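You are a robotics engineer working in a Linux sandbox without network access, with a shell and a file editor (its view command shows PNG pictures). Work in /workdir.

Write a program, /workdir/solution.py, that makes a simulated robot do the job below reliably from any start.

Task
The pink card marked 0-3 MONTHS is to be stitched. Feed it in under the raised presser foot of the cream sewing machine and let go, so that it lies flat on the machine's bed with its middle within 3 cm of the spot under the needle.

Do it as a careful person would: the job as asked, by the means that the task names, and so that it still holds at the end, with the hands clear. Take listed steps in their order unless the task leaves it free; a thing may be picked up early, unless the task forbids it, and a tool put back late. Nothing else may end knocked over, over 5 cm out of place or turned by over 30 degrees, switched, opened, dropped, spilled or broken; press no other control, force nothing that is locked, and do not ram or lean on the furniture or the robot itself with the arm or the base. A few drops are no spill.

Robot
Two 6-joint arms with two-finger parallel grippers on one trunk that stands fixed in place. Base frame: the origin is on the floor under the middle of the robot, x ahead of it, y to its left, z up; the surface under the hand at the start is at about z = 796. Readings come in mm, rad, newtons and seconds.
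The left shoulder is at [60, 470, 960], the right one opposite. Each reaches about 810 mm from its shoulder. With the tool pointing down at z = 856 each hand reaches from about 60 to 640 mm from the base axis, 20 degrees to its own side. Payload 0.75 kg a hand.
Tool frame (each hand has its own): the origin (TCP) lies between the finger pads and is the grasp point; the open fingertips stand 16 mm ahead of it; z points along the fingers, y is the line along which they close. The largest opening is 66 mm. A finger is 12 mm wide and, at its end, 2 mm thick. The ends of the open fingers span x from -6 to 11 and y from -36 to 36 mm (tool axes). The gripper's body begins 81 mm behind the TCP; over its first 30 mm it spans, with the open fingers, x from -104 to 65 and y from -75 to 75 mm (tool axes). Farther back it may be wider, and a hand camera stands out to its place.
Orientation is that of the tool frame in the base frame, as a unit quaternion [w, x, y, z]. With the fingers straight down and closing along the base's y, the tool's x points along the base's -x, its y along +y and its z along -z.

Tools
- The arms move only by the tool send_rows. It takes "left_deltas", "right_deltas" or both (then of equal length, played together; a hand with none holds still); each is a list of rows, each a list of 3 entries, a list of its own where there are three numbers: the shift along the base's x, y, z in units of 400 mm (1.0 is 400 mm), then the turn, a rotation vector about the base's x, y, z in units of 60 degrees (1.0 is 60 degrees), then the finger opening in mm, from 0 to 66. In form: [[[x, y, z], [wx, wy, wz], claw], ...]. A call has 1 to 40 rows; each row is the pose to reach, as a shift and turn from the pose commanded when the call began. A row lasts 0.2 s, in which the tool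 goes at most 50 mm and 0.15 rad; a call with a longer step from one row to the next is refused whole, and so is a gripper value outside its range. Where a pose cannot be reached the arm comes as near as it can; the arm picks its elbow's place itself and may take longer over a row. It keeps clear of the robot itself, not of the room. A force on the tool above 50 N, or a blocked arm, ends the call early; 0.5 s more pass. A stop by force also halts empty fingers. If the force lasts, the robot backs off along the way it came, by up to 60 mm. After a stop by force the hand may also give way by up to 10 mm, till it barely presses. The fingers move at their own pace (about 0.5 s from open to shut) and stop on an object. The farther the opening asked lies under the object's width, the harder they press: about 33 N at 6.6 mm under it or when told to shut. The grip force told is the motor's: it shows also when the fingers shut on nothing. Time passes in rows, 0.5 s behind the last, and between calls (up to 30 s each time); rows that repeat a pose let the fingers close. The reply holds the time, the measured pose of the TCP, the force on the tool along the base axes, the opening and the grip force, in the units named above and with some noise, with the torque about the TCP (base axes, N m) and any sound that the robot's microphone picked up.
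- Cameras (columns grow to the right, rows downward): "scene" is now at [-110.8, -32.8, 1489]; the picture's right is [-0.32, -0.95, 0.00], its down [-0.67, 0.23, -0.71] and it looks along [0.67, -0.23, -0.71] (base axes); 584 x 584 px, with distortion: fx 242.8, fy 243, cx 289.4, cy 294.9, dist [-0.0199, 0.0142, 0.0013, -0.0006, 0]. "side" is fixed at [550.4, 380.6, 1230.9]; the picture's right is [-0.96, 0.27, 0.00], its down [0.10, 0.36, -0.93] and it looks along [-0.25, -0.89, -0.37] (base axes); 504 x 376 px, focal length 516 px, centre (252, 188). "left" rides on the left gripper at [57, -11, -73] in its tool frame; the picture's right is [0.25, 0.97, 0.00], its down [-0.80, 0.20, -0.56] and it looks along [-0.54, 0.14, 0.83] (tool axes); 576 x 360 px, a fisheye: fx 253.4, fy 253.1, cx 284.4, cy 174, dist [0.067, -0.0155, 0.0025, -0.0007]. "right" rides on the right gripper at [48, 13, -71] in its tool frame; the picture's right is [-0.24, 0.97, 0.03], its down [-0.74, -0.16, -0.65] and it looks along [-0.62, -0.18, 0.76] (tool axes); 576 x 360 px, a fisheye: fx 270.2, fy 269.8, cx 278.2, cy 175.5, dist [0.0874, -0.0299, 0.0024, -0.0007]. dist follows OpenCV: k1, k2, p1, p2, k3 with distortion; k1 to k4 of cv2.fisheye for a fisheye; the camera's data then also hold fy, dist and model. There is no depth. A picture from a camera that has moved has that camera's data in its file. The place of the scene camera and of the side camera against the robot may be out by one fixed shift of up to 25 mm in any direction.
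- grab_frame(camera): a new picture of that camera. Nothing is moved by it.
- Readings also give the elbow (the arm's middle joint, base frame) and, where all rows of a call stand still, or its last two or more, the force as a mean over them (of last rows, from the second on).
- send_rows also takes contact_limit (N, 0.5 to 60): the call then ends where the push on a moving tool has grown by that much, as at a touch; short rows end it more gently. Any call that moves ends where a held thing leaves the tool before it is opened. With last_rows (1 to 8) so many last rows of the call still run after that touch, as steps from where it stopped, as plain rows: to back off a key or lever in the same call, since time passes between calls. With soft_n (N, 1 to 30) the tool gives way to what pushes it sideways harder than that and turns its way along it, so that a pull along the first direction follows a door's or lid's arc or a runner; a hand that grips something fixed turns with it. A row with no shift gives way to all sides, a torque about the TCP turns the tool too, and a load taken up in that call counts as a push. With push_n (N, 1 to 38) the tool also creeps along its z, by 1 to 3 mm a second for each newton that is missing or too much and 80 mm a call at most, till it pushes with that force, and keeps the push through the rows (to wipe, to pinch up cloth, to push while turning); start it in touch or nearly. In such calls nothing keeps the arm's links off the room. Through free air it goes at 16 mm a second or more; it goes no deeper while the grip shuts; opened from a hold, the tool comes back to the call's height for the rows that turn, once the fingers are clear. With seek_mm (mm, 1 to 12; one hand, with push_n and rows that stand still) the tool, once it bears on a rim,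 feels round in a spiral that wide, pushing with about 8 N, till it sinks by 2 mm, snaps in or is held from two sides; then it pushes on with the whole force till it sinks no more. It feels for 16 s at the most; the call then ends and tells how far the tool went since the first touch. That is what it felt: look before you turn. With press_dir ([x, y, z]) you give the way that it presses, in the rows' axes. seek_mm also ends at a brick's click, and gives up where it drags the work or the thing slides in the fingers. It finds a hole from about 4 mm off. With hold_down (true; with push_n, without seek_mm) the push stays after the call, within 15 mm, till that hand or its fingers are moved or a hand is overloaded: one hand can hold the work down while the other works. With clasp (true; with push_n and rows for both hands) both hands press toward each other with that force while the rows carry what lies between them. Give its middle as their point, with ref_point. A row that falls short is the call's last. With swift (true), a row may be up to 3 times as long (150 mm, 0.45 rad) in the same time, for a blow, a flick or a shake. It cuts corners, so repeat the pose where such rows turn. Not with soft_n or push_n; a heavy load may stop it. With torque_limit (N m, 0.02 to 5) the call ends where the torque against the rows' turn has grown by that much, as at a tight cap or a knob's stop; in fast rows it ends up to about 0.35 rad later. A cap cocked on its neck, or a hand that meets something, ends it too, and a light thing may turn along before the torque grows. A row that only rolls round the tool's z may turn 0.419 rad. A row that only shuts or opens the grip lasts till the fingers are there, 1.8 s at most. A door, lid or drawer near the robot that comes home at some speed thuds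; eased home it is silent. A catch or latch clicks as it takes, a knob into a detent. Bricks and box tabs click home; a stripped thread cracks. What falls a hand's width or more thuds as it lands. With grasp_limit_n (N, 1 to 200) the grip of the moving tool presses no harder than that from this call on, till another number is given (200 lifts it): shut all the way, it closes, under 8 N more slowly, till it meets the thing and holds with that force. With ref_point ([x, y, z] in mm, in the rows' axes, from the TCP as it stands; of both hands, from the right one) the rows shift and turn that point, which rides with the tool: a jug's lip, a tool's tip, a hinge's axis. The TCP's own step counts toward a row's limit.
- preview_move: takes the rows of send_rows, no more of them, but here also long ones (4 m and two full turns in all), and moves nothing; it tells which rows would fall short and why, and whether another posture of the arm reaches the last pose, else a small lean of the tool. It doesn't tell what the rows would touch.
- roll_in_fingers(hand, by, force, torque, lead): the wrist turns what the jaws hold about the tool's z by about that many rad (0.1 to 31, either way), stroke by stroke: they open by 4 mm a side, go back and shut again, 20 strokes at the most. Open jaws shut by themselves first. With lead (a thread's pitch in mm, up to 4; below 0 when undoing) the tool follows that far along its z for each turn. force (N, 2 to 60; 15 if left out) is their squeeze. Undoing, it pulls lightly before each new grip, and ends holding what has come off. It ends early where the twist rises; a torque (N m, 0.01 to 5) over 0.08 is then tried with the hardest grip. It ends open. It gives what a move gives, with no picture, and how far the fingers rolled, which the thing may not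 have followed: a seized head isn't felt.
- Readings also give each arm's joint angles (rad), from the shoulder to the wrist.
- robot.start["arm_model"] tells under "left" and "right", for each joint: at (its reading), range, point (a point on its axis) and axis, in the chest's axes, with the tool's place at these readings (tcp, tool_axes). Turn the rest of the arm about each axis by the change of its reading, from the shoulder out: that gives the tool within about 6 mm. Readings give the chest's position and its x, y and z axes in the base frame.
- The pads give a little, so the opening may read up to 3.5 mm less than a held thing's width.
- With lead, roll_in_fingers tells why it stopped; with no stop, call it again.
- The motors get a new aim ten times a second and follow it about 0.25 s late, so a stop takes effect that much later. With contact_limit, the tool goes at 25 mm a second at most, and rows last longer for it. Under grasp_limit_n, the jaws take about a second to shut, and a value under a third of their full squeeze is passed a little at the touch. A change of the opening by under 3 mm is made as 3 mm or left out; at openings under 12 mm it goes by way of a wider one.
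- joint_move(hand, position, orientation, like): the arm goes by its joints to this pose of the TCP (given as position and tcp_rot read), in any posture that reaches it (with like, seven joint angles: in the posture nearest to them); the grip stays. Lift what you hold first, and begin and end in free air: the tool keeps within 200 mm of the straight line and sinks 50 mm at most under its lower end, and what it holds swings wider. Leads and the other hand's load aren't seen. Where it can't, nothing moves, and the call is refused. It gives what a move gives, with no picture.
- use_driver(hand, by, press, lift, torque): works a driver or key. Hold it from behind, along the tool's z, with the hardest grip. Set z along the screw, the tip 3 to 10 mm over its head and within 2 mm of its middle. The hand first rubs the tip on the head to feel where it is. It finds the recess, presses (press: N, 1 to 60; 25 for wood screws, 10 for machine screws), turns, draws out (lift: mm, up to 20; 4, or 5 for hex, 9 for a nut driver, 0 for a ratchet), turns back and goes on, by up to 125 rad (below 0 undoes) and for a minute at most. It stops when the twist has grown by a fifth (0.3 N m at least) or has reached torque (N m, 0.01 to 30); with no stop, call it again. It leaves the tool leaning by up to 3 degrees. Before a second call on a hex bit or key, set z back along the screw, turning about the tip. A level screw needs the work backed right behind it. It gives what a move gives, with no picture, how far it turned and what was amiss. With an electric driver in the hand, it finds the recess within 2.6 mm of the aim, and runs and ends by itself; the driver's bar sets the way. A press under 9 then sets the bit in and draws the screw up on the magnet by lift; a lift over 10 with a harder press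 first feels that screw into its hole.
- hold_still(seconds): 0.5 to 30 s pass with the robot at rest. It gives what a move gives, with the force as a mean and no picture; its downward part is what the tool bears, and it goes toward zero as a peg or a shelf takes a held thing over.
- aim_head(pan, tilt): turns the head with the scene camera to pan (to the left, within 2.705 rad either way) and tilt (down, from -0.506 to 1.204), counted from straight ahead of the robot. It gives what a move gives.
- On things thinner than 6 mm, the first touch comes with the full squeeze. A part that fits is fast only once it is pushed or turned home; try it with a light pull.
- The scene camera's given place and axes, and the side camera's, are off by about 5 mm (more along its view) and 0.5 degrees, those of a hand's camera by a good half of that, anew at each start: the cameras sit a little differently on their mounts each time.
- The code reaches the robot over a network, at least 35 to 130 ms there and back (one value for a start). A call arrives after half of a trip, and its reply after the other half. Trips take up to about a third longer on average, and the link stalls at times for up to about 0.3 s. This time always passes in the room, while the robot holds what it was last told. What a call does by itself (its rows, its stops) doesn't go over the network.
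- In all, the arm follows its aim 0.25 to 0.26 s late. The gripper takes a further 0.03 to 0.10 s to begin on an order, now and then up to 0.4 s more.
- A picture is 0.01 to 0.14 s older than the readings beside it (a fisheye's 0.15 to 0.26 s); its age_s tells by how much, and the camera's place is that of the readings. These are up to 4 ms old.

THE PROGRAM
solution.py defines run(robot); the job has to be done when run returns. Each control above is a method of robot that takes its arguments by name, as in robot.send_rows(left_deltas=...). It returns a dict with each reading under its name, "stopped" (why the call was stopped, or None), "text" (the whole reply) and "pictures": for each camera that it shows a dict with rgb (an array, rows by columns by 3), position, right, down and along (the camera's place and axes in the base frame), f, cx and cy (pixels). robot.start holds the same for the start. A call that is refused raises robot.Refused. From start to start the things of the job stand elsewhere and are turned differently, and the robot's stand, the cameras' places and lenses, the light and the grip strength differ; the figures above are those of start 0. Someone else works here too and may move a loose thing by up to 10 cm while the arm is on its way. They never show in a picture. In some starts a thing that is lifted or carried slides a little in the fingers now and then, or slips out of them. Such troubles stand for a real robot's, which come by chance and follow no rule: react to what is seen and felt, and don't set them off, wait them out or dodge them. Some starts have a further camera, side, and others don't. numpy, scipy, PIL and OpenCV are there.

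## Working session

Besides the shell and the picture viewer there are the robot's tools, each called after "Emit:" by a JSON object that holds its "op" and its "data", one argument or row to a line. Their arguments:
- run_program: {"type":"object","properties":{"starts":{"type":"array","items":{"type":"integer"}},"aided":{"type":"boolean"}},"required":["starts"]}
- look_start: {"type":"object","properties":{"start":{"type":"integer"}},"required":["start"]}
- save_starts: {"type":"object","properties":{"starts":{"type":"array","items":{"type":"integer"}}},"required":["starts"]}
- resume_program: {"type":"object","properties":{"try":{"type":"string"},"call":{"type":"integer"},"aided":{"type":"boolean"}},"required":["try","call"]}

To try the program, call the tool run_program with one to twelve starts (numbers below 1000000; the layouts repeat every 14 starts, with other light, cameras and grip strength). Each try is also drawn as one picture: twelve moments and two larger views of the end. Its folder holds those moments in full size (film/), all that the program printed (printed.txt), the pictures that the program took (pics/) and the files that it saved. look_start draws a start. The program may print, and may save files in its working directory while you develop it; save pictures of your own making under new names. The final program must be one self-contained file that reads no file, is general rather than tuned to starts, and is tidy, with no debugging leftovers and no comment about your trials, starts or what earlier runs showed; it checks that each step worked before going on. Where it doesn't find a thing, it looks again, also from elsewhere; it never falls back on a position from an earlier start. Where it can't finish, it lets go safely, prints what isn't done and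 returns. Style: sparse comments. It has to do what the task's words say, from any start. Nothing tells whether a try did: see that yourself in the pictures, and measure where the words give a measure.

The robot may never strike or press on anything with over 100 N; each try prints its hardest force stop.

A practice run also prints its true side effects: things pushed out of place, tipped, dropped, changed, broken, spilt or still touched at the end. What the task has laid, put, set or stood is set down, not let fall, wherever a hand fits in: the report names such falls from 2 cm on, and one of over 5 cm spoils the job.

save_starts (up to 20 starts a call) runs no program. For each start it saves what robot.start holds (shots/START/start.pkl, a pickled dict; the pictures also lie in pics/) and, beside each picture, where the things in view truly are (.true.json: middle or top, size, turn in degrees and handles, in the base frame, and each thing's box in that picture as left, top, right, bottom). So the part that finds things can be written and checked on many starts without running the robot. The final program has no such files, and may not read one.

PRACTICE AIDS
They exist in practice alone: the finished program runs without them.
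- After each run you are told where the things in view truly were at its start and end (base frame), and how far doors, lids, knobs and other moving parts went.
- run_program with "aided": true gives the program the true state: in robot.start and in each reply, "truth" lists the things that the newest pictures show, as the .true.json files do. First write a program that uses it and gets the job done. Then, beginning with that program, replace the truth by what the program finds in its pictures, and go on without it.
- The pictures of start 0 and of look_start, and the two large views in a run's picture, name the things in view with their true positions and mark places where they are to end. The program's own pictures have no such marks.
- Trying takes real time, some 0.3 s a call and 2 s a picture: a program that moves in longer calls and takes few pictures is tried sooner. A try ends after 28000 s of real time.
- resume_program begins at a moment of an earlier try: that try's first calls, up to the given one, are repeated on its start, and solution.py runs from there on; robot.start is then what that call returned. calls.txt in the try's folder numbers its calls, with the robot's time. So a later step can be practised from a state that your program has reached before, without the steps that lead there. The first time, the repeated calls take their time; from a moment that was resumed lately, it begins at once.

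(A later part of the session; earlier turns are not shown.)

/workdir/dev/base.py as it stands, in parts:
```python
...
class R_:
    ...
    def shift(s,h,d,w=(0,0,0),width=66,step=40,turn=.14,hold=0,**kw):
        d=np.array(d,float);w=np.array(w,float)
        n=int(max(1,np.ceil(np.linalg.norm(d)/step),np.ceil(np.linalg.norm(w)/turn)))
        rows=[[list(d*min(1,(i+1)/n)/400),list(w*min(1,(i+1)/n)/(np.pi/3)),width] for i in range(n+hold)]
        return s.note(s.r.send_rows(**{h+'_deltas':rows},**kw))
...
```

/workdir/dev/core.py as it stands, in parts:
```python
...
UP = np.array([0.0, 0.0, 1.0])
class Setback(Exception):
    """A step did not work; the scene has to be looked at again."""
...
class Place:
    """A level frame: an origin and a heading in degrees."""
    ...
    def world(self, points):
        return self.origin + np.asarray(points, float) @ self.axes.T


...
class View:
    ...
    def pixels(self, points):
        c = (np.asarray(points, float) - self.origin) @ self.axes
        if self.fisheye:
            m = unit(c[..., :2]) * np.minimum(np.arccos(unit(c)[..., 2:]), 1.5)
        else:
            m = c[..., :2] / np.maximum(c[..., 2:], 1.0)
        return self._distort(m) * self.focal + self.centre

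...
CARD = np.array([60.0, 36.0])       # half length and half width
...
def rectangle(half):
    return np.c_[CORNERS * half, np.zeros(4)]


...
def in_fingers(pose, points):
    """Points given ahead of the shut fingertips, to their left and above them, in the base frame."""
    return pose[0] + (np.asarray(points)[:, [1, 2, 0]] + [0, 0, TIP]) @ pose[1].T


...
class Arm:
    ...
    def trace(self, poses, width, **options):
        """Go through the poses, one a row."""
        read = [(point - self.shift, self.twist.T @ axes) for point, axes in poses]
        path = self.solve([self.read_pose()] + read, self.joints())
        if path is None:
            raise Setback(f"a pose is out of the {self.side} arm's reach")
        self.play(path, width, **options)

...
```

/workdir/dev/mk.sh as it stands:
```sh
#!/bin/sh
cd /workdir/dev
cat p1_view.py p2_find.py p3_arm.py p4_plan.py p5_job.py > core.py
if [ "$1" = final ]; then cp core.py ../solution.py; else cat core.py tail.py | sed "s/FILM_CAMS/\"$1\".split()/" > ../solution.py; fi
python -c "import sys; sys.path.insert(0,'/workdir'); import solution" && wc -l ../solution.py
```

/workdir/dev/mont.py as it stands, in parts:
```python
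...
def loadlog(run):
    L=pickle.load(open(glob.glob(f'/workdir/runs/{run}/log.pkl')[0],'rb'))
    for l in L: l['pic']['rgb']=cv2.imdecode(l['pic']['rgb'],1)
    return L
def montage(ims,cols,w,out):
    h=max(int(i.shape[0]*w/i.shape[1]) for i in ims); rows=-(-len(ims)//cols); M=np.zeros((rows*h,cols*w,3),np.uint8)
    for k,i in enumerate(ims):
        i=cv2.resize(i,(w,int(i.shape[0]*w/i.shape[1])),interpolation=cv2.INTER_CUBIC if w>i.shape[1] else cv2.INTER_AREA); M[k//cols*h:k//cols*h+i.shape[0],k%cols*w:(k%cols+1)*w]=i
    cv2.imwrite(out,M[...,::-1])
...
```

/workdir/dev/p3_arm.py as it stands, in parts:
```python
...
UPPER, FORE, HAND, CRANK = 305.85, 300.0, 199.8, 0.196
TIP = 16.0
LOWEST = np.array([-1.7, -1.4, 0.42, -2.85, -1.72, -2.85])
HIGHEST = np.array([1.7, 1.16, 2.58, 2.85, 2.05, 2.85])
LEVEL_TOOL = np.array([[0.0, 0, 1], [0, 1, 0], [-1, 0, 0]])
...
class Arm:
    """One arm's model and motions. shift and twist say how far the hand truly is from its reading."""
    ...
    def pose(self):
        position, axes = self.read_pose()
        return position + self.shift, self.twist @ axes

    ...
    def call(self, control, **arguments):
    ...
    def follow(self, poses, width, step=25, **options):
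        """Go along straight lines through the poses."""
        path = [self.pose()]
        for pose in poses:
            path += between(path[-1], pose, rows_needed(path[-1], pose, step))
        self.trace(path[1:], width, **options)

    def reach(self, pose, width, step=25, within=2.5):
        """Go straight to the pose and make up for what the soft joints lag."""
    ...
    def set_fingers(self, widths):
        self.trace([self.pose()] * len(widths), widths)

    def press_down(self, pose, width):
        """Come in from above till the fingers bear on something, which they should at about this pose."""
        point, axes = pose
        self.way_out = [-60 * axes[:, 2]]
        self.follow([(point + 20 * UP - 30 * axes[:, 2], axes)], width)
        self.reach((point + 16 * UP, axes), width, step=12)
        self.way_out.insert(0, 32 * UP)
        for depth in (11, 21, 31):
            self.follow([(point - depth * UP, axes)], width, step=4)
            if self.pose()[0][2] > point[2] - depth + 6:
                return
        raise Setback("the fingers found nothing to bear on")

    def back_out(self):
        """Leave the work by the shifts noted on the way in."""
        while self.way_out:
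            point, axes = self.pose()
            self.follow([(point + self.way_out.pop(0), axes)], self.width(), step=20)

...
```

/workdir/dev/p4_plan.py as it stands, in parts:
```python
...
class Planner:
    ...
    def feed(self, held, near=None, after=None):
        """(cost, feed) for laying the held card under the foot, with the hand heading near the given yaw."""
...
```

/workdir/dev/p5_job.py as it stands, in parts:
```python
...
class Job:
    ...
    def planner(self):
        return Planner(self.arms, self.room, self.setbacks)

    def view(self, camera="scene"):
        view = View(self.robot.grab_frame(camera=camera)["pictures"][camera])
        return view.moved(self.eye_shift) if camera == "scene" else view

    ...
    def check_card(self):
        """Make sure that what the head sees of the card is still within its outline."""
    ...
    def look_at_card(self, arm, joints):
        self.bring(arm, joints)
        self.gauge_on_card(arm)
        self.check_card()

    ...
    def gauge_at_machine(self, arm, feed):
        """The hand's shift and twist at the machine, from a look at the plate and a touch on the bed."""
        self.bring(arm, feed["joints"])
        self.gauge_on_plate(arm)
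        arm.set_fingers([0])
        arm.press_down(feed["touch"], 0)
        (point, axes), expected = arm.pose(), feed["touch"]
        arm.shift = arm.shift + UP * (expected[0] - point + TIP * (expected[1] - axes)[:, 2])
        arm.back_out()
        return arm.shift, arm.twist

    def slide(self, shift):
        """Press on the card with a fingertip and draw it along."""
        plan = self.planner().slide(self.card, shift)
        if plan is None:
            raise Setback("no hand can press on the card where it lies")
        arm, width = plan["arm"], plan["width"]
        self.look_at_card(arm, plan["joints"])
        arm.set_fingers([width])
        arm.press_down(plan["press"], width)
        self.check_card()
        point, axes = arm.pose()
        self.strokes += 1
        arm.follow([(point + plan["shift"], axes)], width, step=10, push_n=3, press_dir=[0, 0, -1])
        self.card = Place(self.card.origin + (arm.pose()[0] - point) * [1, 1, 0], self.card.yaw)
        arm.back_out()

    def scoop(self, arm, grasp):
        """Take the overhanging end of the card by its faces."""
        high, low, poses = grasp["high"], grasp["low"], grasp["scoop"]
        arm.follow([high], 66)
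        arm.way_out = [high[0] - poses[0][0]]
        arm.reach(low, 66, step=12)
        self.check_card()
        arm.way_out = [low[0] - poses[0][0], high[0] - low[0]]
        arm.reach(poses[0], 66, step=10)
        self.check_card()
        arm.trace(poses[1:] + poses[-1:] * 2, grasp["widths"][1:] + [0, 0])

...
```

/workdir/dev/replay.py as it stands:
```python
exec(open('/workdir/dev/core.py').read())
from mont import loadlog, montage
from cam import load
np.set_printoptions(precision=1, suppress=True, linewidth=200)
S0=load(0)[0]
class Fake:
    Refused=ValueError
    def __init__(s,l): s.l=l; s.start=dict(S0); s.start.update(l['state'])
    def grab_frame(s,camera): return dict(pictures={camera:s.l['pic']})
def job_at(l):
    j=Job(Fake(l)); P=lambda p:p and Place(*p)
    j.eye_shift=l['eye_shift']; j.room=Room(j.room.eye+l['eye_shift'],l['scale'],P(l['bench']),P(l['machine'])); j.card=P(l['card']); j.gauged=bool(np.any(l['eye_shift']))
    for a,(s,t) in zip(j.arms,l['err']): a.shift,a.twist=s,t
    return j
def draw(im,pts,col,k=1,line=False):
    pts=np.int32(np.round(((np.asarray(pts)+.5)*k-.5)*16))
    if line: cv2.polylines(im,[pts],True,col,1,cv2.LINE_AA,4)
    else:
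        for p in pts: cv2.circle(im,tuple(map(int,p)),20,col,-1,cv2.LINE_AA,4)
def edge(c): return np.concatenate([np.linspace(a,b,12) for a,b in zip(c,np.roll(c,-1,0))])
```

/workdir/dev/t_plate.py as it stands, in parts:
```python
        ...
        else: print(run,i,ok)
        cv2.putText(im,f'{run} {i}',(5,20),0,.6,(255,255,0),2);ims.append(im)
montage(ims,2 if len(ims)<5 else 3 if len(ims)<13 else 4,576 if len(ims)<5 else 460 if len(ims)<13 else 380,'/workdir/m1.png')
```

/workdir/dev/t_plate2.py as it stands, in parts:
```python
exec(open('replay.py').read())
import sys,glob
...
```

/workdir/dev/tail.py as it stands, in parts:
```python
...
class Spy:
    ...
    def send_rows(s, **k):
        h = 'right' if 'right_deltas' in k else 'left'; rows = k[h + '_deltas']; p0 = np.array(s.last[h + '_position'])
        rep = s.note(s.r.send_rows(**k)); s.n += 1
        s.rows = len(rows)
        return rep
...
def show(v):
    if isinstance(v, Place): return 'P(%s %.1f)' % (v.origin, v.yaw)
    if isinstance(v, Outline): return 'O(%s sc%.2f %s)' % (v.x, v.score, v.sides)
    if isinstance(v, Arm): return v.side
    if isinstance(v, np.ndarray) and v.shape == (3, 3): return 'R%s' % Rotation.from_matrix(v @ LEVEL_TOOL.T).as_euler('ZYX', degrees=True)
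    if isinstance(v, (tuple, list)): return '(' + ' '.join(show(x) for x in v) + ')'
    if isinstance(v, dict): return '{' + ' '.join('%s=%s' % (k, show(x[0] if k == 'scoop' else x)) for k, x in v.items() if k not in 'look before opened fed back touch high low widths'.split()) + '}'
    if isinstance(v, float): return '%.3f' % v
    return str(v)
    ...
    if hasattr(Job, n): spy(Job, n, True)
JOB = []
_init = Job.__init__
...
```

```bash
cd /workdir/dev; cat > ed.py <<'EOF'
def sub(f,a,b):
    s=open(f).read(); assert s.count(a)==1,(f,a,s.count(a)); open(f,'w').write(s.replace(a,b))
def subfn(f,start,end,new):
    s=open(f).read(); i=s.index(start); j=s.index(end,i+1) if end else len(s); open(f,'w').write(s[:i]+new+s[j:])
EOF
python - <<'EOF'
from ed import *
subfn('p3_arm.py','    def press_down','    def back_out','''    def press_down(self, pose, width, lag):
        """Sink onto what the fingers should meet at about this pose, till the hand stays lag mm behind its command."""
        point, axes = pose
        self.way_out = [-60 * axes[:, 2]]
        self.follow([(point + 20 * UP - 30 * axes[:, 2], axes)], width)
        self.reach((point + 20 * UP, axes), width, step=12)
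        self.way_out.insert(0, 32 * UP)
        self.follow([(point + 12 * UP, axes)], width, step=4)
        heights = [self.pose()[0][2]]
        while heights[-1] > point[2] - 25:
            self.call(self.robot.send_rows, **{self.side + "_deltas": [[[0, 0, -SINK / 400], [0, 0, 0], width]]})
            heights = heights[-5:] + [self.pose()[0][2]]
            if heights[-1] - heights[0] + SINK * (len(heights) - 1) >= lag:
                return
        raise Setback("the fingers found nothing to bear on")

''')
sub('p3_arm.py','TIP = 16.0\n','TIP = 16.0\nSINK = 2.0                          # the step by which a hand feels its way down\n')
sub('p5_job.py','arm.press_down(feed["touch"], 0)','arm.press_down(feed["touch"], 0, lag=5)')
subfn('p5_job.py','    def slide','    def scoop','''    def slide(self, shift):
        """Press on the card with a fingertip and draw it along."""
        plan = self.planner().slide(self.card, shift)
        if plan is None:
            raise Setback("no hand can press on the card where it lies")
        arm, width, on_bed = plan["arm"], plan["width"], self.room.on_bed(self.card)
        self.look_at_card(arm, plan["joints"])
        arm.set_fingers([width])
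        arm.press_down(plan["press"], width, lag=3.3 if on_bed else 6)
        self.check_card()
        point, axes = arm.pose()
        self.strokes += 1
        # A single pad draws the card only as long as it rests on it lightly.
        manner = dict(step=4) if on_bed else dict(step=10, push_n=3, press_dir=[0, 0, -1])
        arm.follow([(point + plan["shift"], axes)], width, **manner)
        self.card = Place(self.card.origin + (arm.pose()[0] - point) * [1, 1, 0], self.card.yaw)
        arm.back_out()

''')
sub('tail.py','''JOB = []''','''_pd = Arm.press_down
def pd(s, pose, *a, **k):
    s.robot.zs = []
    try: _pd(s, pose, *a, **k)
    finally: print('  pressed #%d' % s.robot.n, (np.array(s.robot.zs[-14:]) + s.shift[2] - pose[0][2]), 'xy', (s.pose()[0] - pose[0])[:2])
Arm.press_down = pd
JOB = []''')
sub('tail.py','''        s.rows = len(rows)''','''        s.rows = len(rows); s.zs = getattr(s, 'zs', []) + [rep[h + '_position'][2]]''')
sub('tail.py',"x[0] if k == 'scoop' else x","x[0] if k in ('scoop', 'shed') else x")
sub('feeds.py',"tilted=","shed=")
EOF
./mk.sh ""; nproc
```

```text
1370 ../solution.py
2
```

Emit:
{"op": "run_program", "data": {
  "starts": [3,4,5,6,7,8],
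  "aided": true
}}

```text
start 3: the program ran to its end; ended at 933 s after 408 calls; force stops 0; side effects: none; picture: runs/019_start3/film.png
truly, at the start (base frame, mm): store card middle [375.0, -211.0, 909.0], turned 178.0 degrees; sewing machine bed top [555.0, -430.0, 981.0], turned -92.0 degrees; blue bib middle [467.0, 459.0, 908.0], its own corners [[542.0, 534.0, 908.0], [408.0, 541.0, 908.0], [395.0, 387.0, 908.0], [529.0, 380.0, 909.0]], 100% lying open; sewing machine sew button middle [513.0, -481.0, 1140.0], slid to -0.0 (shut 0.0, open 3.0); sewing machine foot lever middle [541.0, -356.0, 1117.0], turned to 0.1 degrees (shut 0.0, open 50.0); sewing machine needle bar middle [554.0, -409.0, 1053.0], slid to 1.0 (shut 0.0, open 28.0); yarn winder crank middle [643.0, 492.0, 970.0], turned to -0.0 degrees (shut 0.0, open 360.0); sewing machine presser foot middle [569.0, -410.0, 1027.0], slid to 0.0 (shut 0.0, open 24.0); denim patch middle [460.0, 250.0, 909.0], its own corners [[529.0, 310.0, 908.0], [406.0, 315.0, 913.0], [392.0, 193.0, 908.0], [516.0, 186.0, 908.0]], 100% lying open; sewing machine middle [562.0, -535.0, 1071.0], turned -92.0 degrees; sewing machine stitch dial middle [472.0, -671.0, 1075.0], turned to 0.0 degrees (shut 0.0, open 120.0); yarn winder cone middle [744.0, 516.0, 1003.0], turned to -0.0 degrees (shut 0.0, open 360.0); sewing machine power switch middle [459.0, -699.0, 937.0], slid to -0.0 (shut 0.0, open 15.0); fabric shaver power switch middle [639.0, -210.0, 996.0], slid to -0.0 (shut 0.0, open 15.0); bag strap middle [738.0, 323.0, 909.0], turned 178.0 degrees
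truly, at the end (base frame, mm): store card middle [392.0, -372.0, 909.0], turned 165.0 degrees; sewing machine bed top [555.0, -430.0, 981.0], turned -92.0 degrees; sewing machine stitch dial middle [472.0, -671.0, 1075.0], turned to 0.0 degrees (shut 0.0, open 120.0); sewing machine sew button middle [513.0, -481.0, 1140.0], slid to -0.0 (shut 0.0, open 3.0); sewing machine hand wheel middle [555.0, -748.0, 1132.0], turned to 0.0 degrees (shut 0.0, open 360.0); sewing machine power switch middle [459.0, -699.0, 937.0], slid to -0.0 (shut 0.0, open 15.0); sewing machine middle [562.0, -535.0, 1071.0], turned -92.0 degrees; sewing machine foot lever middle [541.0, -356.0, 1117.0], turned to 0.1 degrees (shut 0.0, open 50.0); sewing machine needle bar middle [554.0, -409.0, 1053.0], slid to 1.4 (shut 0.0, open 28.0); blue bib middle [467.0, 459.0, 908.0], its own corners [[542.0, 534.0, 908.0], [408.0, 541.0, 908.0], [395.0, 387.0, 908.0], [529.0, 380.0, 909.0]], 100% lying open
truly, parts that move: sewing machine sew button slides from 0 (shut) to 3 (open) mm: -0 at the start, -0 to -0 on the way, -0 at the end; sewing machine foot lever turns from 0 (shut) to 50 (open) degrees: 0.1 at the start, 0.1 to 0.1 on the way, 0.1 at the end; sewing machine needle bar slides from 0 (shut) to 28 (open) mm: 1 at the start, 1 to 1.6 on the way, 1.4 at the end; yarn winder crank turns from 0 (shut) to 360 (open) degrees: -0 at the start, -0 to -0 on the way, -0 at the end; sewing machine presser foot slides from 0 (shut) to 24 (open) mm: 0 at the start, 0 to 0 on the way, 0 at the end; sewing machine stitch dial turns from 0 (shut) to 120 (open) degrees: 0 at the start, 0 to 0 on the way, 0 at the end; yarn winder cone turns from 0 (shut) to 360 (open) degrees: -0 at the start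, -0 to -0 on the way, -0 at the end; sewing machine power switch slides from 0 (shut) to 15 (open) mm: -0 at the start, -0 to -0 on the way, -0 at the end
slide take_and_feed slide take_and_feed slide take_and_feed slide take_and_feed slide take_and_feed slide take_and_feed Not done: the card does not lie under the needle.

start 4: the program ran to its end; ended at 226 s after 123 calls; force stops 0; side effects: none; picture: runs/019_start4/film.png
truly, at the start (base frame, mm): store card middle [458.0, 41.0, 804.0], turned -175.0 degrees; sewing machine bed top [584.0, -266.0, 868.0], turned -85.0 degrees; sewing machine foot lever middle [564.0, -202.0, 988.0], turned to 0.1 degrees (shut 0.0, open 50.0); sewing machine sew button middle [553.0, -315.0, 1009.0], slid to -0.0 (shut 0.0, open 3.0); sewing machine needle bar middle [581.0, -248.0, 932.0], slid to 1.0 (shut 0.0, open 25.0); denim patch middle [427.0, 322.0, 804.0], its own corners [[482.0, 382.0, 804.0], [372.0, 374.0, 807.0], [374.0, 265.0, 804.0], [484.0, 273.0, 804.0]], 100% lying open; sewing machine presser foot middle [594.0, -246.0, 909.0], slid to 0.0 (shut 0.0, open 21.0); bobbin middle [602.0, 120.0, 808.0], turned -156.0 degrees; bobbin middle [611.0, 75.0, 808.0], turned -151.0 degrees; fabric shaver power switch middle [633.0, -24.0, 881.0], slid to -0.0 (shut 0.0, open 13.0); belt punch lever middle [662.0, 253.0, 1019.0], turned to -0.0 degrees (shut 0.0, open 32.0); fabric shaver middle [652.0, -7.0, 865.0], turned -49.0 degrees; sewing machine middle [602.0, -357.0, 948.0], turned -85.0 degrees; belt punch ram middle [689.0, 256.0, 940.0], slid to -0.0 (shut 0.0, open 35.0); sewing machine stitch dial middle [537.0, -486.0, 951.0], turned to 0.0 degrees (shut 0.0, open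 120.0); bobbin middle [711.0, 60.0, 808.0], turned 141.0 degrees
truly, at the end (base frame, mm): store card middle [570.0, -241.0, 869.0], turned 145.0 degrees; sewing machine bed top [585.0, -266.0, 868.0], turned -85.0 degrees; sewing machine stitch dial middle [537.0, -486.0, 951.0], turned to 0.0 degrees (shut 0.0, open 120.0)
truly, parts that move: sewing machine foot lever turns from 0 (shut) to 50 (open) degrees: 0.1 at the start, 0.1 to 0.1 on the way, 0.1 at the end; sewing machine sew button slides from 0 (shut) to 3 (open) mm: -0 at the start, -0 to -0 on the way, -0 at the end; sewing machine needle bar slides from 0 (shut) to 25 (open) mm: 1 at the start, 1 to 1.3 on the way, 1.3 at the end; sewing machine presser foot slides from 0 (shut) to 21 (open) mm: 0 at the start, 0 to 0 on the way, 0 at the end; fabric shaver power switch slides from 0 (shut) to 13 (open) mm: -0 at the start, -0 to -0 on the way, -0 at the end; belt punch lever turns from 0 (shut) to 32 (open) degrees: -0 at the start, -0 to -0 on the way, -0 at the end; belt punch ram slides from 0 (shut) to 35 (open) mm: -0 at the start, -0 to -0 on the way, -0 at the end; sewing machine stitch dial turns from 0 (shut) to 120 (open) degrees: 0 at the start, 0 to 0 on the way, 0 at the end
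slide slide take_and_feed slide Done: the card lies on the bed, its middle 11 mm from the needle.

start 5: the program ran to its end; ended at 145 s after 78 calls; force stops 0; side effects: none; picture: runs/019_start5/film.png
truly, at the start (base frame, mm): store card middle [493.0, 132.0, 891.0], turned -174.0 degrees; sewing machine bed top [626.0, -104.0, 962.0], turned -84.0 degrees; blue bib middle [414.0, 758.0, 890.0], its own corners [[477.0, 842.0, 890.0], [344.0, 830.0, 890.0], [353.0, 677.0, 890.0], [485.0, 689.0, 891.0]], 100% lying open; denim patch middle [436.0, 551.0, 891.0], its own corners [[496.0, 620.0, 891.0], [374.0, 608.0, 895.0], [378.0, 486.0, 891.0], [501.0, 497.0, 891.0]], 100% lying open; sewing machine sew button middle [592.0, -160.0, 1120.0], slid to -0.0 (shut 0.0, open 3.0); sewing machine foot lever middle [602.0, -33.0, 1097.0], turned to 0.1 degrees (shut 0.0, open 50.0); sewing machine needle bar middle [622.0, -83.0, 1035.0], slid to 1.0 (shut 0.0, open 28.0); sewing machine presser foot middle [637.0, -82.0, 1009.0], slid to 0.0 (shut 0.0, open 24.0); yarn winder crank middle [582.0, 815.0, 952.0], turned to -0.0 degrees (shut 0.0, open 360.0); sewing machine stitch dial middle [579.0, -351.0, 1056.0], turned to 0.0 degrees (shut 0.0, open 120.0); sewing machine middle [648.0, -206.0, 1052.0], turned -84.0 degrees
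truly, at the end (base frame, mm): store card middle [619.0, -77.0, 964.0], turned 175.0 degrees; sewing machine bed top [626.0, -104.0, 962.0], turned -84.0 degrees; denim patch middle [436.0, 551.0, 891.0], its own corners [[496.0, 620.0, 891.0], [374.0, 608.0, 895.0], [378.0, 486.0, 891.0], [501.0, 497.0, 891.0]], 100% lying open
truly, parts that move: sewing machine sew button slides from 0 (shut) to 3 (open) mm: -0 at the start, -0 to -0 on the way, -0 at the end; sewing machine foot lever turns from 0 (shut) to 50 (open) degrees: 0.1 at the start, 0.1 to 0.1 on the way, 0.1 at the end; sewing machine needle bar slides from 0 (shut) to 28 (open) mm: 1 at the start, 1 to 1.2 on the way, 1.2 at the end; sewing machine presser foot slides from 0 (shut) to 24 (open) mm: 0 at the start, 0 to 0 on the way, 0 at the end; yarn winder crank turns from 0 (shut) to 360 (open) degrees: -0 at the start, -0 to -0 on the way, -0 at the end; sewing machine stitch dial turns from 0 (shut) to 120 (open) degrees: 0 at the start, 0 to 0 on the way, 0 at the end; fabric shaver power switch slides from 0 (shut) to 15 (open) mm: -0 at the start, -0 to -0 on the way, -0 at the end; sewing machine power switch slides from 0 (shut) to 15 (open) mm: -0 at the start, -0 to -0 on the way, -0 at the end
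slide take_and_feed Done: the card lies on the bed, its middle 5 mm from the needle.

start 6: the program ran to its end; ended at 260 s after 148 calls; force stops 0; side effects: none; picture: runs/019_start6/film.png
truly, at the start (base frame, mm): store card middle [375.0, -5.0, 920.0], turned -179.0 degrees; sewing machine bed top [497.0, -168.0, 994.0], turned -89.0 degrees; sewing machine sew button middle [456.0, -223.0, 1158.0], slid to -0.0 (shut 0.0, open 3.0); sewing machine foot lever middle [479.0, -92.0, 1134.0], turned to 0.1 degrees (shut 0.0, open 50.0); sewing machine needle bar middle [495.0, -146.0, 1069.0], slid to 1.0 (shut 0.0, open 29.0); sewing machine presser foot middle [510.0, -146.0, 1042.0], slid to 0.0 (shut 0.0, open 25.0); sewing machine middle [510.0, -275.0, 1087.0], turned -89.0 degrees; sewing machine stitch dial middle [425.0, -420.0, 1091.0], turned to 0.0 degrees (shut 0.0, open 120.0); fabric shaver power switch middle [584.0, 155.0, 1010.0], slid to -0.0 (shut 0.0, open 15.0); sewing machine power switch middle [413.0, -450.0, 949.0], slid to -0.0 (shut 0.0, open 15.0); fabric shaver middle [611.0, 144.0, 991.0], turned -112.0 degrees; bobbin middle [565.0, 263.0, 925.0], turned 167.0 degrees
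truly, at the end (base frame, mm): store card middle [496.0, -143.0, 995.0], turned 150.0 degrees; sewing machine bed top [497.0, -168.0, 994.0], turned -89.0 degrees; sewing machine stitch dial middle [425.0, -420.0, 1091.0], turned to 0.0 degrees (shut 0.0, open 120.0); sewing machine hand wheel middle [514.0, -495.0, 1150.0], turned to 0.0 degrees (shut 0.0, open 360.0); denim patch middle [363.0, 528.0, 920.0], its own corners [[431.0, 593.0, 919.0], [303.0, 592.0, 924.0], [296.0, 465.0, 919.0], [424.0, 466.0, 919.0]], 100% lying open; blue bib middle [359.0, 744.0, 919.0], its own corners [[432.0, 824.0, 919.0], [294.0, 825.0, 919.0], [288.0, 666.0, 919.0], [426.0, 665.0, 920.0]], 100% lying open; sewing machine power switch middle [413.0, -450.0, 949.0], slid to -0.0 (shut 0.0, open 15.0); snap press lever middle [650.0, -672.0, 1170.0], turned to -0.0 degrees (shut 0.0, open 32.0)
truly, parts that move: sewing machine sew button slides from 0 (shut) to 3 (open) mm: -0 at the start, -0 to -0 on the way, -0 at the end; sewing machine foot lever turns from 0 (shut) to 50 (open) degrees: 0.1 at the start, 0.1 to 0.1 on the way, 0.1 at the end; sewing machine needle bar slides from 0 (shut) to 29 (open) mm: 1 at the start, 1 to 1.2 on the way, 1.2 at the end; sewing machine presser foot slides from 0 (shut) to 25 (open) mm: 0 at the start, 0 to 0 on the way, 0 at the end; sewing machine stitch dial turns from 0 (shut) to 120 (open) degrees: 0 at the start, 0 to 0 on the way, 0 at the end; fabric shaver power switch slides from 0 (shut) to 15 (open) mm: -0 at the start, -0 to -0 on the way, -0 at the end; sewing machine power switch slides from 0 (shut) to 15 (open) mm: -0 at the start, -0 to -0 on the way, -0 at the end; snap press lever turns from 0 (shut) to 32 (open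) degrees: -0 at the start, -0 to -0 on the way, -0 at the end
slide slide slide slide take_and_feed Done: the card lies on the bed, its middle 3 mm from the needle.

start 7: the program ran to its end; ended at 645 s after 272 calls; force stops 0; side effects: none; picture: runs/019_start7/film.png
truly, at the start (base frame, mm): store card middle [524.0, -55.0, 910.0], turned -178.0 degrees; sewing machine bed top [584.0, -334.0, 983.0], turned -88.0 degrees; blue bib middle [427.0, 560.0, 909.0], its own corners [[497.0, 641.0, 909.0], [361.0, 638.0, 909.0], [359.0, 482.0, 909.0], [495.0, 484.0, 910.0]], 100% lying open; denim patch middle [435.0, 347.0, 910.0], its own corners [[501.0, 413.0, 909.0], [375.0, 409.0, 914.0], [371.0, 284.0, 909.0], [497.0, 287.0, 909.0]], 100% lying open; sewing machine foot lever middle [564.0, -260.0, 1121.0], turned to 0.1 degrees (shut 0.0, open 50.0); yarn winder crank middle [602.0, 606.0, 972.0], turned to -0.0 degrees (shut 0.0, open 360.0); sewing machine sew button middle [545.0, -389.0, 1144.0], slid to -0.0 (shut 0.0, open 3.0); sewing machine needle bar middle [581.0, -313.0, 1057.0], slid to 1.0 (shut 0.0, open 29.0); sewing machine presser foot middle [596.0, -313.0, 1030.0], slid to 0.0 (shut 0.0, open 24.0); belt punch lever middle [700.0, 256.0, 1156.0], turned to -0.0 degrees (shut 0.0, open 32.0); yarn winder cone middle [703.0, 639.0, 1005.0], turned to -0.0 degrees (shut 0.0, open 360.0); bag strap middle [711.0, 442.0, 910.0], turned -178.0 degrees; bag strap middle [713.0, 395.0, 910.0], turned -178.0 degrees; belt punch ram middle [731.0, 257.0, 1065.0], slid to -0.0 (shut 0.0, open 40.0); sewing machine middle [599.0, -440.0, 1075.0], turned -88.0 degrees; sewing machine stitch dial middle [518.0, -584.0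, 1078.0], turned to 0.0 degrees (shut 0.0, open 120.0)
truly, at the end (base frame, mm): store card middle [583.0, -306.0, 984.0], turned 157.0 degrees; sewing machine bed top [584.0, -334.0, 983.0], turned -88.0 degrees; sewing machine stitch dial middle [518.0, -584.0, 1078.0], turned to 0.0 degrees (shut 0.0, open 120.0); blue bib middle [427.0, 560.0, 909.0], its own corners [[497.0, 641.0, 909.0], [361.0, 638.0, 909.0], [359.0, 482.0, 909.0], [495.0, 484.0, 910.0]], 100% lying open; sewing machine hand wheel middle [608.0, -656.0, 1137.0], turned to 0.0 degrees (shut 0.0, open 360.0); sewing machine power switch middle [507.0, -614.0, 938.0], slid to -0.0 (shut 0.0, open 15.0); sewing machine sew button middle [545.0, -389.0, 1144.0], slid to -0.0 (shut 0.0, open 3.0); sewing machine middle [599.0, -440.0, 1075.0], turned -88.0 degrees; yarn winder crank middle [602.0, 606.0, 972.0], turned to -0.0 degrees (shut 0.0, open 360.0)
truly, parts that move: sewing machine foot lever turns from 0 (shut) to 50 (open) degrees: 0.1 at the start, 0.1 to 0.1 on the way, 0.1 at the end; yarn winder crank turns from 0 (shut) to 360 (open) degrees: -0 at the start, -0 to -0 on the way, -0 at the end; sewing machine sew button slides from 0 (shut) to 3 (open) mm: -0 at the start, -0 to -0 on the way, -0 at the end; sewing machine needle bar slides from 0 (shut) to 29 (open) mm: 1 at the start, 1 to 1.2 on the way, 1.2 at the end; sewing machine presser foot slides from 0 (shut) to 24 (open) mm: 0 at the start, 0 to 0 on the way, 0 at the end; belt punch lever turns from 0 (shut) to 32 (open) degrees: -0 at the start, -0 to -0 on the way, -0 at the end; yarn winder cone turns from 0 (shut) to 360 (open) degrees: -0 at the start, -0 to -0 on the way, -0 at the end; belt punch ram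 slides from 0 (shut) to 40 (open) mm: -0 at the start, -0 to -0 on the way, -0 at the end
slide slide slide slide slide slide slide slide slide slide take_and_feed Done: the card lies on the bed, its middle 7 mm from the needle.

start 8: the program ran to its end; ended at 213 s after 120 calls; force stops 0; side effects: none; picture: runs/019_start8/film.png
truly, at the start (base frame, mm): store card middle [348.0, -34.0, 801.0], turned -179.0 degrees; sewing machine bed top [520.0, -256.0, 865.0], turned -89.0 degrees; sewing machine sew button middle [484.0, -303.0, 1006.0], slid to -0.0 (shut 0.0, open 3.0); sewing machine stitch dial middle [456.0, -473.0, 949.0], turned to 0.0 degrees (shut 0.0, open 120.0); sewing machine hand wheel middle [533.0, -538.0, 1000.0], turned to -0.0 degrees (shut 0.0, open 360.0); sewing machine middle [530.0, -349.0, 945.0], turned -89.0 degrees; sewing machine foot lever middle [504.0, -191.0, 986.0], turned to 0.1 degrees (shut 0.0, open 50.0); sewing machine presser foot middle [531.0, -238.0, 906.0], slid to 0.0 (shut 0.0, open 21.0); sewing machine power switch middle [446.0, -499.0, 826.0], slid to -0.0 (shut 0.0, open 13.0); bobbin middle [543.0, 140.0, 805.0], turned 174.0 degrees; fabric shaver power switch middle [647.0, 18.0, 879.0], slid to -0.0 (shut 0.0, open 13.0); bobbin middle [620.0, 76.0, 805.0], turned 153.0 degrees; fabric shaver middle [663.0, -2.0, 863.0], turned -142.0 degrees; snap press lever middle [649.0, -692.0, 1016.0], turned to -0.0 degrees (shut 0.0, open 32.0); sewing machine cord middle [681.0, -440.0, 815.0]; denim patch middle [407.0, 343.0, 801.0], its own corners [[466.0, 399.0, 801.0], [356.0, 399.0, 805.0], [350.0, 289.0, 801.0], [460.0, 289.0, 801.0]], 100% lying open
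truly, at the end (base frame, mm): store card middle [520.0, -232.0, 866.0], turned 119.0 degrees; sewing machine bed top [520.0, -256.0, 865.0], turned -89.0 degrees; sewing machine hand wheel middle [533.0, -538.0, 1000.0], turned to 0.0 degrees (shut 0.0, open 360.0); sewing machine stitch dial middle [456.0, -473.0, 949.0], turned to 0.0 degrees (shut 0.0, open 120.0)
truly, parts that move: sewing machine sew button slides from 0 (shut) to 3 (open) mm: -0 at the start, -0 to -0 on the way, -0 at the end; sewing machine stitch dial turns from 0 (shut) to 120 (open) degrees: 0 at the start, 0 to 0 on the way, 0 at the end; sewing machine hand wheel turns from 0 (shut) to 360 (open) degrees: -0 at the start, -0 to -0 on the way, 0 at the end; sewing machine foot lever turns from 0 (shut) to 50 (open) degrees: 0.1 at the start, 0.1 to 0.1 on the way, 0.1 at the end; sewing machine presser foot slides from 0 (shut) to 21 (open) mm: 0 at the start, 0 to 0 on the way, 0 at the end; sewing machine power switch slides from 0 (shut) to 13 (open) mm: -0 at the start, -0 to -0 on the way, -0 at the end; fabric shaver power switch slides from 0 (shut) to 13 (open) mm: -0 at the start, -0 to -0 on the way, -0 at the end; snap press lever turns from 0 (shut) to 32 (open) degrees: -0 at the start, -0 to -0 on the way, -0 at the end
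slide slide slide take_and_feed Done: the card lies on the bed, its middle 7 mm from the needle.
```

```bash
cd /workdir/dev; python feeds.py '019*'; cat slides.py; python slides.py '019*'; awk '/> take/{n++} n==1' ../runs/019_start3/trace.txt | cut -c1-230 | head -50
```

```text
019_start3 p10 [44.  3. -9.] [38.  4. -9.] [29.  4. -9.] 2.1T 2.1T plate 0.70 dz -0 feed [-21.  22.] off [-137.  -28.   34.]
019_start3 p10 [43. -8. -2.] [33. -6. -1.] [25. -6. -2.] 2.1T 2.1T plate 0.75 dz 1 feed [-21.  22.] off [-131.  -12.   30.]
019_start3 p10 [42. -7. -1.] [35. -9. -2.] [27. -8. -1.] 2.1T 2.1T plate 0.78 dz -0 feed [-21.  22.] off [-136.  -11.   23.]
019_start3 p10 [42. -7. -6.] [34. -5. -5.] [24. -5. -5.] 2.1T 2.1T plate 0.65 dz 1 feed [-21.  22.] off [-131.  -15.   32.]
019_start3 p10 [42. -7. -2.] [34. -7. -2.] [28. -7. -2.] 2.1T 2.1T plate 0.70 dz -0 feed [-21.  22.] off [-131.  -12.   21.]
019_start3 - [] ['  holds 2.1 True', '  holds 2.1 True']
019_start4 p26 [ 33. -22. -45.] [ 33. -22. -44.] [ 27. -21. -46.] 2.0T 2.0T plate 0.55 dz 2 feed [ 6. 22.] off [-24.  -1.   3.]
019_start5 p10 [ 40. -10. -25.] [ 32.  -5. -24.] [ 34.  -6. -25.] 2.2T 2.2T plate 0.65 dz 2 feed [17. 28.] off [ 1. -3.  3.]
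019_start6 p10 [ 59. -18. -44.] [ 59. -22. -43.] [ 58. -21. -41.] 1.7F 1.3T plate 0.62 dz 1 feed [11. 34.] off [-2. -4.  0.]
019_start7 p10 [ 57.   1. -16.] [ 47.   7. -14.] [ 53.   4. -14.] 2.3T 2.3T plate 0.57 dz -0 feed [-7. 28.] off [ 1. -2. -1.]
019_start8 p33 [ 39. -36. -69.] [ 40. -37. -73.] [ 43. -35. -71.] 1.6T 1.4T plate 0.62 dz -0 feed [11. 28.] off [ 0.  0. -1.]
import sys,re,glob,numpy as np
np.set_printoptions(precision=0, suppress=True, linewidth=200)
num=lambda s:np.array(re.findall(r'-?\d+\.?\d*',s),float)
for f in sorted(f for a in sys.argv[1:] for f in glob.glob(f'/workdir/runs/{a}/trace.txt')):
    T=open(f).read().split('> slide')[1:]
    for t in T:
        t=t.split('> take')[0];L=t.split('\n')
        try:
            pl=next(l for l in L if 'plan_slide' in l); n=num(pl.split('press=')[1]); press,ax,sh=n[0:3],n[3:6],n[7:10]
            g=num(next(l for l in L if 'gauge_on' in l).split('O(')[1])
            P=[num(l.split(' at ')[1]) for l in L if 'press_down' in l]
            tr=[num(l.split('] (')[1]) for l in L if 'pic scene' in l and '] (' in l]
            fo=[num(l.split(' at ')[1]) for l in L if ' follow ' in l][1:]
            h=P[-1][2]+g[2]-press[2]
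            print(f.split('/')[3],pl.split('arm=')[1][0],ax,'want',sh[:2],'finger',(fo[-1]-P[-1])[:3] if fo else None,'card',tr and (tr[-1]-tr[0])[[0,1,3]],'h %.1f'%h,'tilt',tr and tr[1][4],'Fz',P[-1][6],'n',len(P))
        except Exception as e: print(f.split('/')[3],'-',[l for l in L if 'Setb' in l])
019_start3 r [44. 80.  0.] want [-45.  42.] finger None card [-43.  42.   0.] h 12.0 tilt 2.0 Fz 7.0 n 3
019_start3 r [73. 80. -0.] want [-67. 203.] finger None card [-63. 200.   2.] h 12.3 tilt 0.0 Fz 8.0 n 3
019_start3 r [76. 80. -0.] want [-73. 203.] finger None card [-69. 203.  -1.] h 10.7 tilt 0.0 Fz 6.0 n 3
019_start3 r [76. 80.  0.] want [-70. 203.] finger None card [-66. 203.   1.] h 12.0 tilt 0.0 Fz 7.0 n 3
019_start3 r [36. 58.  0.] want [-72. 203.] finger None card [-68. 202.  -1.] h 11.9 tilt 0.0 Fz 6.0 n 4
019_start3 r [76. 80. -0.] want [-73. 203.] finger None card [-69. 202.   0.] h 11.1 tilt 0.0 Fz 8.0 n 3
019_start4 l [-51.  58.   0.] want [-106.   -9.] finger None card [-93. -12.   6.] h 10.5 tilt 0.0 Fz 5.0 n 3
019_start4 r [59. 58. -0.] want [-12.  -1.] finger None card [-7.  0. -1.] h 11.6 tilt 0.0 Fz 6.0 n 3
019_start4 r [ 6. 38. 90.] want [18.  2.] finger None card [16.  1.  1.] h 12.6 tilt 0.0 Fz 6.0 n 3
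019_start5 l [-42.  80.   0.] want [-122.  -13.] finger None card [-117.  -14.    5.] h 12.2 tilt 0.0 Fz 7.0 n 3
019_start6 r [21. 73.  0.] want [-121.   -1.] finger None card [-56.   1. 359.] h 14.4 tilt 0.0 Fz 2.0 n 4
019_start6 r [83. 80. -0.] want [-65.  -1.] finger None card [-28.   0.  -2.] h 13.0 tilt 0.0 Fz 6.0 n 4
019_start6 r [85. 80. -0.] want [-37.  -0.] finger None card [-7. -1. -1.] h 11.7 tilt 0.0 Fz 6.0 n 3
019_start6 r [85. 80.  0.] want [-29.  -0.] finger None card [-5.  0.  0.] h 12.0 tilt 0.0 Fz 2.0 n 3
019_start7 r [48. 50.  0.] want [-186.   -8.] finger None card [-36.  -2.  -1.] h 12.8 tilt 0.0 Fz 6.0 n 3
019_start7 r [49. 66. -0.] want [-149.   -6.] finger None card [-27.  -2.  -1.] h 13.0 tilt 0.0 Fz 7.0 n 3
019_start7 r [50. 66.  0.] want [-122.   -5.] finger None card [-29.  -2. 358.] h 10.0 tilt 0.0 Fz 5.0 n 3
019_start7 r [51. 73. -0.] want [-93.  -4.] finger None card [-18.  -2.   0.] h 11.7 tilt 0.0 Fz 6.0 n 3
019_start7 r [72. 80. -0.] want [-77.  -3.] finger None card [-13.  -1.   0.] h 11.3 tilt 0.0 Fz 0.0 n 3
019_start7 r [72. 80.  0.] want [-65.  -3.] finger None card [-16.  -1.  -1.] h 12.4 tilt 0.0 Fz 6.0 n 4
019_start7 r [73. 80. -0.] want [-47.  -2.] finger None card [-7. -1.  0.] h 13.6 tilt 0.0 Fz 3.0 n 3
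019_start7 r [73. 80.  0.] want [-43.  -2.] finger None card [-5. -1. -1.] h 10.4 tilt 0.0 Fz 1.0 n 3
019_start7 r [73. 80. -0.] want [-37.  -2.] finger None card [-6. -1.  0.] h 11.5 tilt 0.0 Fz 6.0 n 3
019_start7 r [74. 80. -0.] want [-29.  -1.] finger None card [-5. -1.  0.] h 11.3 tilt 0.0 Fz 2.0 n 3
019_start8 r [58. 73. -0.] want [-35.  -0.] finger None card [-12.   0.   0.] h 12.3 tilt 0.0 Fz 6.0 n 3
019_start8 r [58. 80. -0.] want [-22.  -0.] finger None card [-5.  0.  0.] h 12.4 tilt 0.0 Fz 6.0 n 3
019_start8 r [58. 80.  0.] want [-18.  -0.] finger None card [-4.  0.  0.] h 12.5 tilt 0.0 Fz 6.0 n 3
> take_and_feed ({card=P([ 337.  -165.4  909.1] -1.5) yaw=7.600 held=P([43.9
   #30 t99.5 r travel n17 [175.6 326.4 -78.1] miss [ 2.2 -1.2 -0.9] at [ 404.8 -304.5 1147.5] w 65.8 F [ 2. -5.  5.] 
   #31 joint_move [0.58, -0.48, 0.0, 2.36, 0.89, -0.24, 0.5]
   #32 t103.9 r travel n13 [ 32.8 -55.8 -70.4] miss [-0.2  0.4 -1.9] at [ 442.2 -339.6 1061.8] w 65.8 F [ -7. -10.   0.] 
   #33 pic right [7] ([332.0, -169.0, 909.0], 178.0, 0)
  gauge_on_plate 2 O([ 8.5 11.2  2.7  1.3 -1.1  2. ] sc0.70 [0.7 0.8 0.8 0.5])
   #34 t105.7 r set_fingers n1 [0. 0. 0.] miss [-0.1 -0.6 -0.5] at [ 442.1 -340.2 1061.3] w 0.0 F [-6. -6. -0.] 
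   #35 t107.3 r press_down n5 [ 20.  -33.4 -40.8] miss [-1.9 -0.5  1.4] at [ 460.2 -374.1 1021.9] w 0.0 F [-10.  -5.  -3.] 
   #36 t108.5 r press_down n3 [ 27.3  -9.2 -14.1] miss [ 0.1 -0.4 -0.4] at [ 487.6 -383.7 1007.4] w 0.0 F [-13.  -6.  -1.] 
   #37 t109.7 r press_down n3 [-0.1  0.4 -7.6] miss [1.5 0.3 0.8] at [ 489.  -383.  1000.6] w 0.0 F [4. 0. 6.] 
  pressed #46 [34.1 19.6 12.8 10.8  7.9  6.5  4.6  3.   1.   0.1  0.  -0.1] xy [1.7 1. ]
   #47 t118.2 r back_out n3 [-0. -0. 32.] miss [-1.1  0.4 -5.9] at [ 488.1 -381.9 1013.8] w 0.0 F [-0. -1. -9.] 
   #48 t119.6 r back_out n4 [-50.8  19.4  25.4] miss [ 1.1 -0.4  0.7] at [ 438.4 -362.9 1039.9] w 0.0 F [11.  8. -2.] 
  gauge_at_machine 0.8s ([ 8.5 11.2  2.5] R[-129.9  -88.3  132. ])
   #49 t123.1 r travel n14 [-207.8  197.4  -49.3] miss [-0.6 -0.   0.2] at [ 230.  -165.5  990.8] w 65.8 F [1. 3. 5.] 
   #50 pic right [8] ([332.0, -169.0, 909.0], 178.0, 0)
  gauge_on_card 8 O([ 4.9 10.9  2.1  2.3  0.2  1.6] sc0.88 [1.  0.5 1.  1. ])
   #51 pic scene [9] ([332.0, -169.0, 909.0], 178.0, 0)
  see_card 0.7s (O([-0.9 -0.1  0.2 -0. ] sc0.78 [1.  0.5 0.6 1. ]) P([ 336.9 -165.5  909.1] -1.4))
   #52 t125.4 r follow n3 [ -0.4 -28.  -41.6] miss [-0.5  1.5  1.1] at [ 229.1 -192.   950.3] w 65.8 F [3. 4. 6.] 
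   #53 t126.4 r reach n2 [  8.4  -0.4 -20.1] miss [ 0.  -0.5  0.1] at [ 237.5 -192.9  930.3] w 65.8 F [-2.  5.  6.] 
   #54 pic scene [10] ([332.0, -169.0, 909.0], 178.0, 0)
  see_card 0.8s (O([-0.8  0.1  0.1 -0. ] sc0.93 [1.  0.8 0.9 1. ]) P([ 337.  -165.4  909.1] -1.6))
   #55 t129.1 r reach n6 [41.6  6.  -3.1] miss [ 1.  -0.3 -1.5] at [ 280.1 -187.2  925.7] w 65.8 F [ -4. -10.   5.] 
   #56 pic scene [11] ([332.0, -169.0, 909.0], 178.0, 0)
  see_card 0.8s (O([-0.8 -0.   0.2 -0. ] sc0.80 [1.  0.6 0.6 1. ]) P([ 336.9 -165.5  909.1] -1.5))
   #57 t133.6 r trace n15 [-3.8 -0.1  6.3] miss [-0.7 -0.  -0.6] at [ 275.6 -187.3  931.4] w 2.1 F [ 3.  5. -3.] 
   #58 t135.8 r follow n8 [35.7 -1.4 84.1] miss [0.6 0.1 1.5] at [ 311.9 -188.6 1017. ] w 2.1 F [ -3.  -2. -10.] 
   #59 pic right [12] ([370.0, -170.0, 1005.0], 179.0, 13)
  holds 2.1 True
   #60 pic scene [13] ([370.0, -170.0, 1005.0], 179.0, 13)
  find_held 0.2s P([38.3  3.5  0. ] -9.0)
   #61 t139.0 r reach n11 [  61.2 -154.9   -1.9] miss [-1.2  1.   0.7] at [ 371.9 -342.5 1015.8] w 2.1 F [2. 2. 6.] 
   #62 pic right [14] ([432.0, -354.0, 1007.0], 150.0, 9)
  holds 2.1 True
   #63 pic scene [15] ([432.0, -354.0, 1007.0], 150.0, 9)
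  find_held 0.1s P([29.   4.1  0. ] -9.1)
  refeed (12.813 {card=P([ 540.1 -391.4  981.7] -30.0) yaw=-20 tip=[ 511.5 -384.9  981.7] shed=([ 497.7 -379.6 1004.9] R[-20.9  22.   90. ]) joints=[ 0.8 -0.1  2.3  1.4 -1.2  0.6]})
   #64 t140.3 r reach n1 [ 1.2 -4.  -8.4] miss [ 0.5 -0.6 -0.1] at [ 373.6 -347.1 1007.3] w 2.1 F [0. 5. 7.] 
   #65 t143.7 r reach n14 [114.7 -43.4  -9.9] miss [-1.3  0.1 -0.9] at [ 487.  -390.4  996.5] w 2.1 F [-13.  -4.   4.] 
   #66 t145.3 r trace n5 [ 2.5 -0.5 10.6] miss [ 1.6 -0.4 -0. ] at [ 491.1 -391.3 1007.1] w 21.6 F [ -2.  -0. -10.] 
   #67 t147.5 r trace n8 [-1.9  0.5 -4.7] miss [-0.9  0.7  0.2] at [ 488.3 -390.1 1002.6] w 21.6 F [-2.  1. -9.] 
   #68 t151.1 r follow n15 [-78.9  29.8   2.9] miss [0.2 0.2 0.9] at [ 409.6 -360.1 1006.4] w 21.6 F [13.  6.  1.] 
   #69 t152.3 r back_out n3 [-0. -0. 40.] miss [-1.7  0.  -1.1] at [ 407.9 -360.1 1045.3] w 21.6 F [ 0. -1. -9.] 
> step ()
   #70 t157.6 r travel n21 [ -10.3 -156.7  404.6] miss [ 0.3 -0.6  0.7] at [ 397.9 -517.4 1450.6] w 65.8 F [-2.  5. -6.] 
   #71 joint_move [-0.21, -0.6, 0.0, 1.65, 1.05, 0.22, -0.15]
   #72 t164.0 r travel n22 [-160.2 -127.7 -230.7] miss [1.4 0.  0.2] at [ 232.  -628.8 1227. ] w 65.8 F [ -4.   3. -11.] 
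   #73 pic scene [16] ([398.0, -373.0, 909.0], -176.0, 0)
  see_card 0.6s (O([-0.3 -0.1 -0.1 -0. ] sc1.00 [1. 1. 1. 1.]) P([ 402.2 -368.8  909.1] 4.5))
```

```bash
cd /workdir/dev; cat > t_held.py <<'EOF'
exec(open('replay.py').read())
import sys,glob,re
ims=[]
num=lambda s:np.array(re.findall(r'-?\d+\.?\d*',s),float)
for run in sorted(r for a in sys.argv[1:] for r in glob.glob('/workdir/runs/'+a)):
    L=open(run+'/trace.txt').read().split('\n'); run=run.split('/')[-1]; log=loadlog(run); n=0
    for k,line in enumerate(L):
        if 'find_held' in line and 'P(' in line and n<2:
            n+=1; i=int(L[k-1].split('[')[1].split(']')[0]); l=log[i]; j=job_at(l); a=j.arms[0]; h=num(line.split('P(')[1]); held=Place(h[:3],h[3]); v=j.view()
            c=in_fingers(a.pose(),held.world(rectangle(CARD*j.room.scale))); px=v.pixels(edge(c)); m=px.mean(0).round()-40
            im=cv2.resize(l['pic']['rgb'][int(m[1]):int(m[1])+80,int(m[0]):int(m[0])+80],None,fx=5,fy=5,interpolation=cv2.INTER_CUBIC)
            draw(im,px-m,(0,255,0),5,True); draw(im,v.pixels(in_fingers(a.pose(),[[0,0,0]]))-m,(255,255,0),5)
            T=l['T']
            if T:
                off=j.room.machine.origin-np.r_[T['sewing machine needle bar']['centre'][:2],T['sewing machine bed']['top'][2]] if 'sewing machine needle bar' in T else np.zeros(3)
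                print(run,i,h,'map-true',off,'card model-true',c.mean(0)-T['store card']['centre'],'tilt',T['store card']['tilt'],np.degrees(np.arcsin(-a.pose()[1][2,[2,0]])))
            cv2.putText(im,f'{run} {i}',(5,20),0,.6,(255,255,0),2); ims.append(im)
montage(ims,4,330,'/workdir/m1.png')
EOF
python t_held.py '019*'
```

```text
019_start3 13 [38.3  3.5  0.  -9. ] map-true [1.5 6.1 0.7] card model-true [-1.   3.2  3.4] tilt 13 [11.5 -0.1]
019_start3 15 [29.   4.1  0.  -9.1] map-true [1.5 6.1 0.7] card model-true [-8.4 10.8  5.8] tilt 9 [ 7.1 -0.2]
019_start4 17 [ 33.3 -21.8   0.  -44.4] map-true [ 4.1  5.  -5.9] card model-true [ 6.   3.4 -7.6] tilt 13 [12.1 -0. ]
019_start4 19 [ 26.8 -21.2   0.  -46. ] map-true [ 4.1  5.  -5.9] card model-true [ 1.4  6.  -4.7] tilt 7 [7.  0.1]
019_start5 13 [ 32.1  -4.6   0.  -24.1] map-true [-2.8  6.8 -5.2] card model-true [-4.8  2.2 -2.2] tilt 13 [11.9  0.1]
019_start5 15 [ 33.8  -6.2   0.  -24.7] map-true [-2.8  6.8 -5.2] card model-true [-3.8  8.2 -4.5] tilt 7 [ 6.6 -0.1]
019_start6 25 [ 59.3 -21.6   0.  -42.9] map-true [ 3.5 -2.5 -7.2] card model-true [ 6.1 -1.9 -9.2] tilt 11 [11.2 -0.6]
019_start6 27 [ 57.7 -20.7   0.  -40.8] map-true [ 3.5 -2.5 -7.2] card model-true [  7.5  -1.1 -13. ] tilt 4 [6.2 0.6]
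019_start7 49 [ 47.4   6.7   0.  -14.2] map-true [-1.1 12.3 -0.4] card model-true [-0.9  3.4  4.9] tilt 13 [11.8  0.4]
019_start7 51 [ 52.9   4.2   0.  -13.5] map-true [-1.1 12.3 -0.4] card model-true [-2.  15.   1.6] tilt 7 [5.9 0. ]
019_start8 21 [ 40.  -37.4   0.  -72.9] map-true [ 5.5  2.  -3. ] card model-true [ 8.   1.  -5.8] tilt 9 [12.2 -0. ]
019_start8 23 [ 42.9 -34.6   0.  -71.3] map-true [ 5.5  2.  -3. ] card model-true [ 8.3  1.4 -5.4] tilt 4 [ 7.6 -0.4]
```

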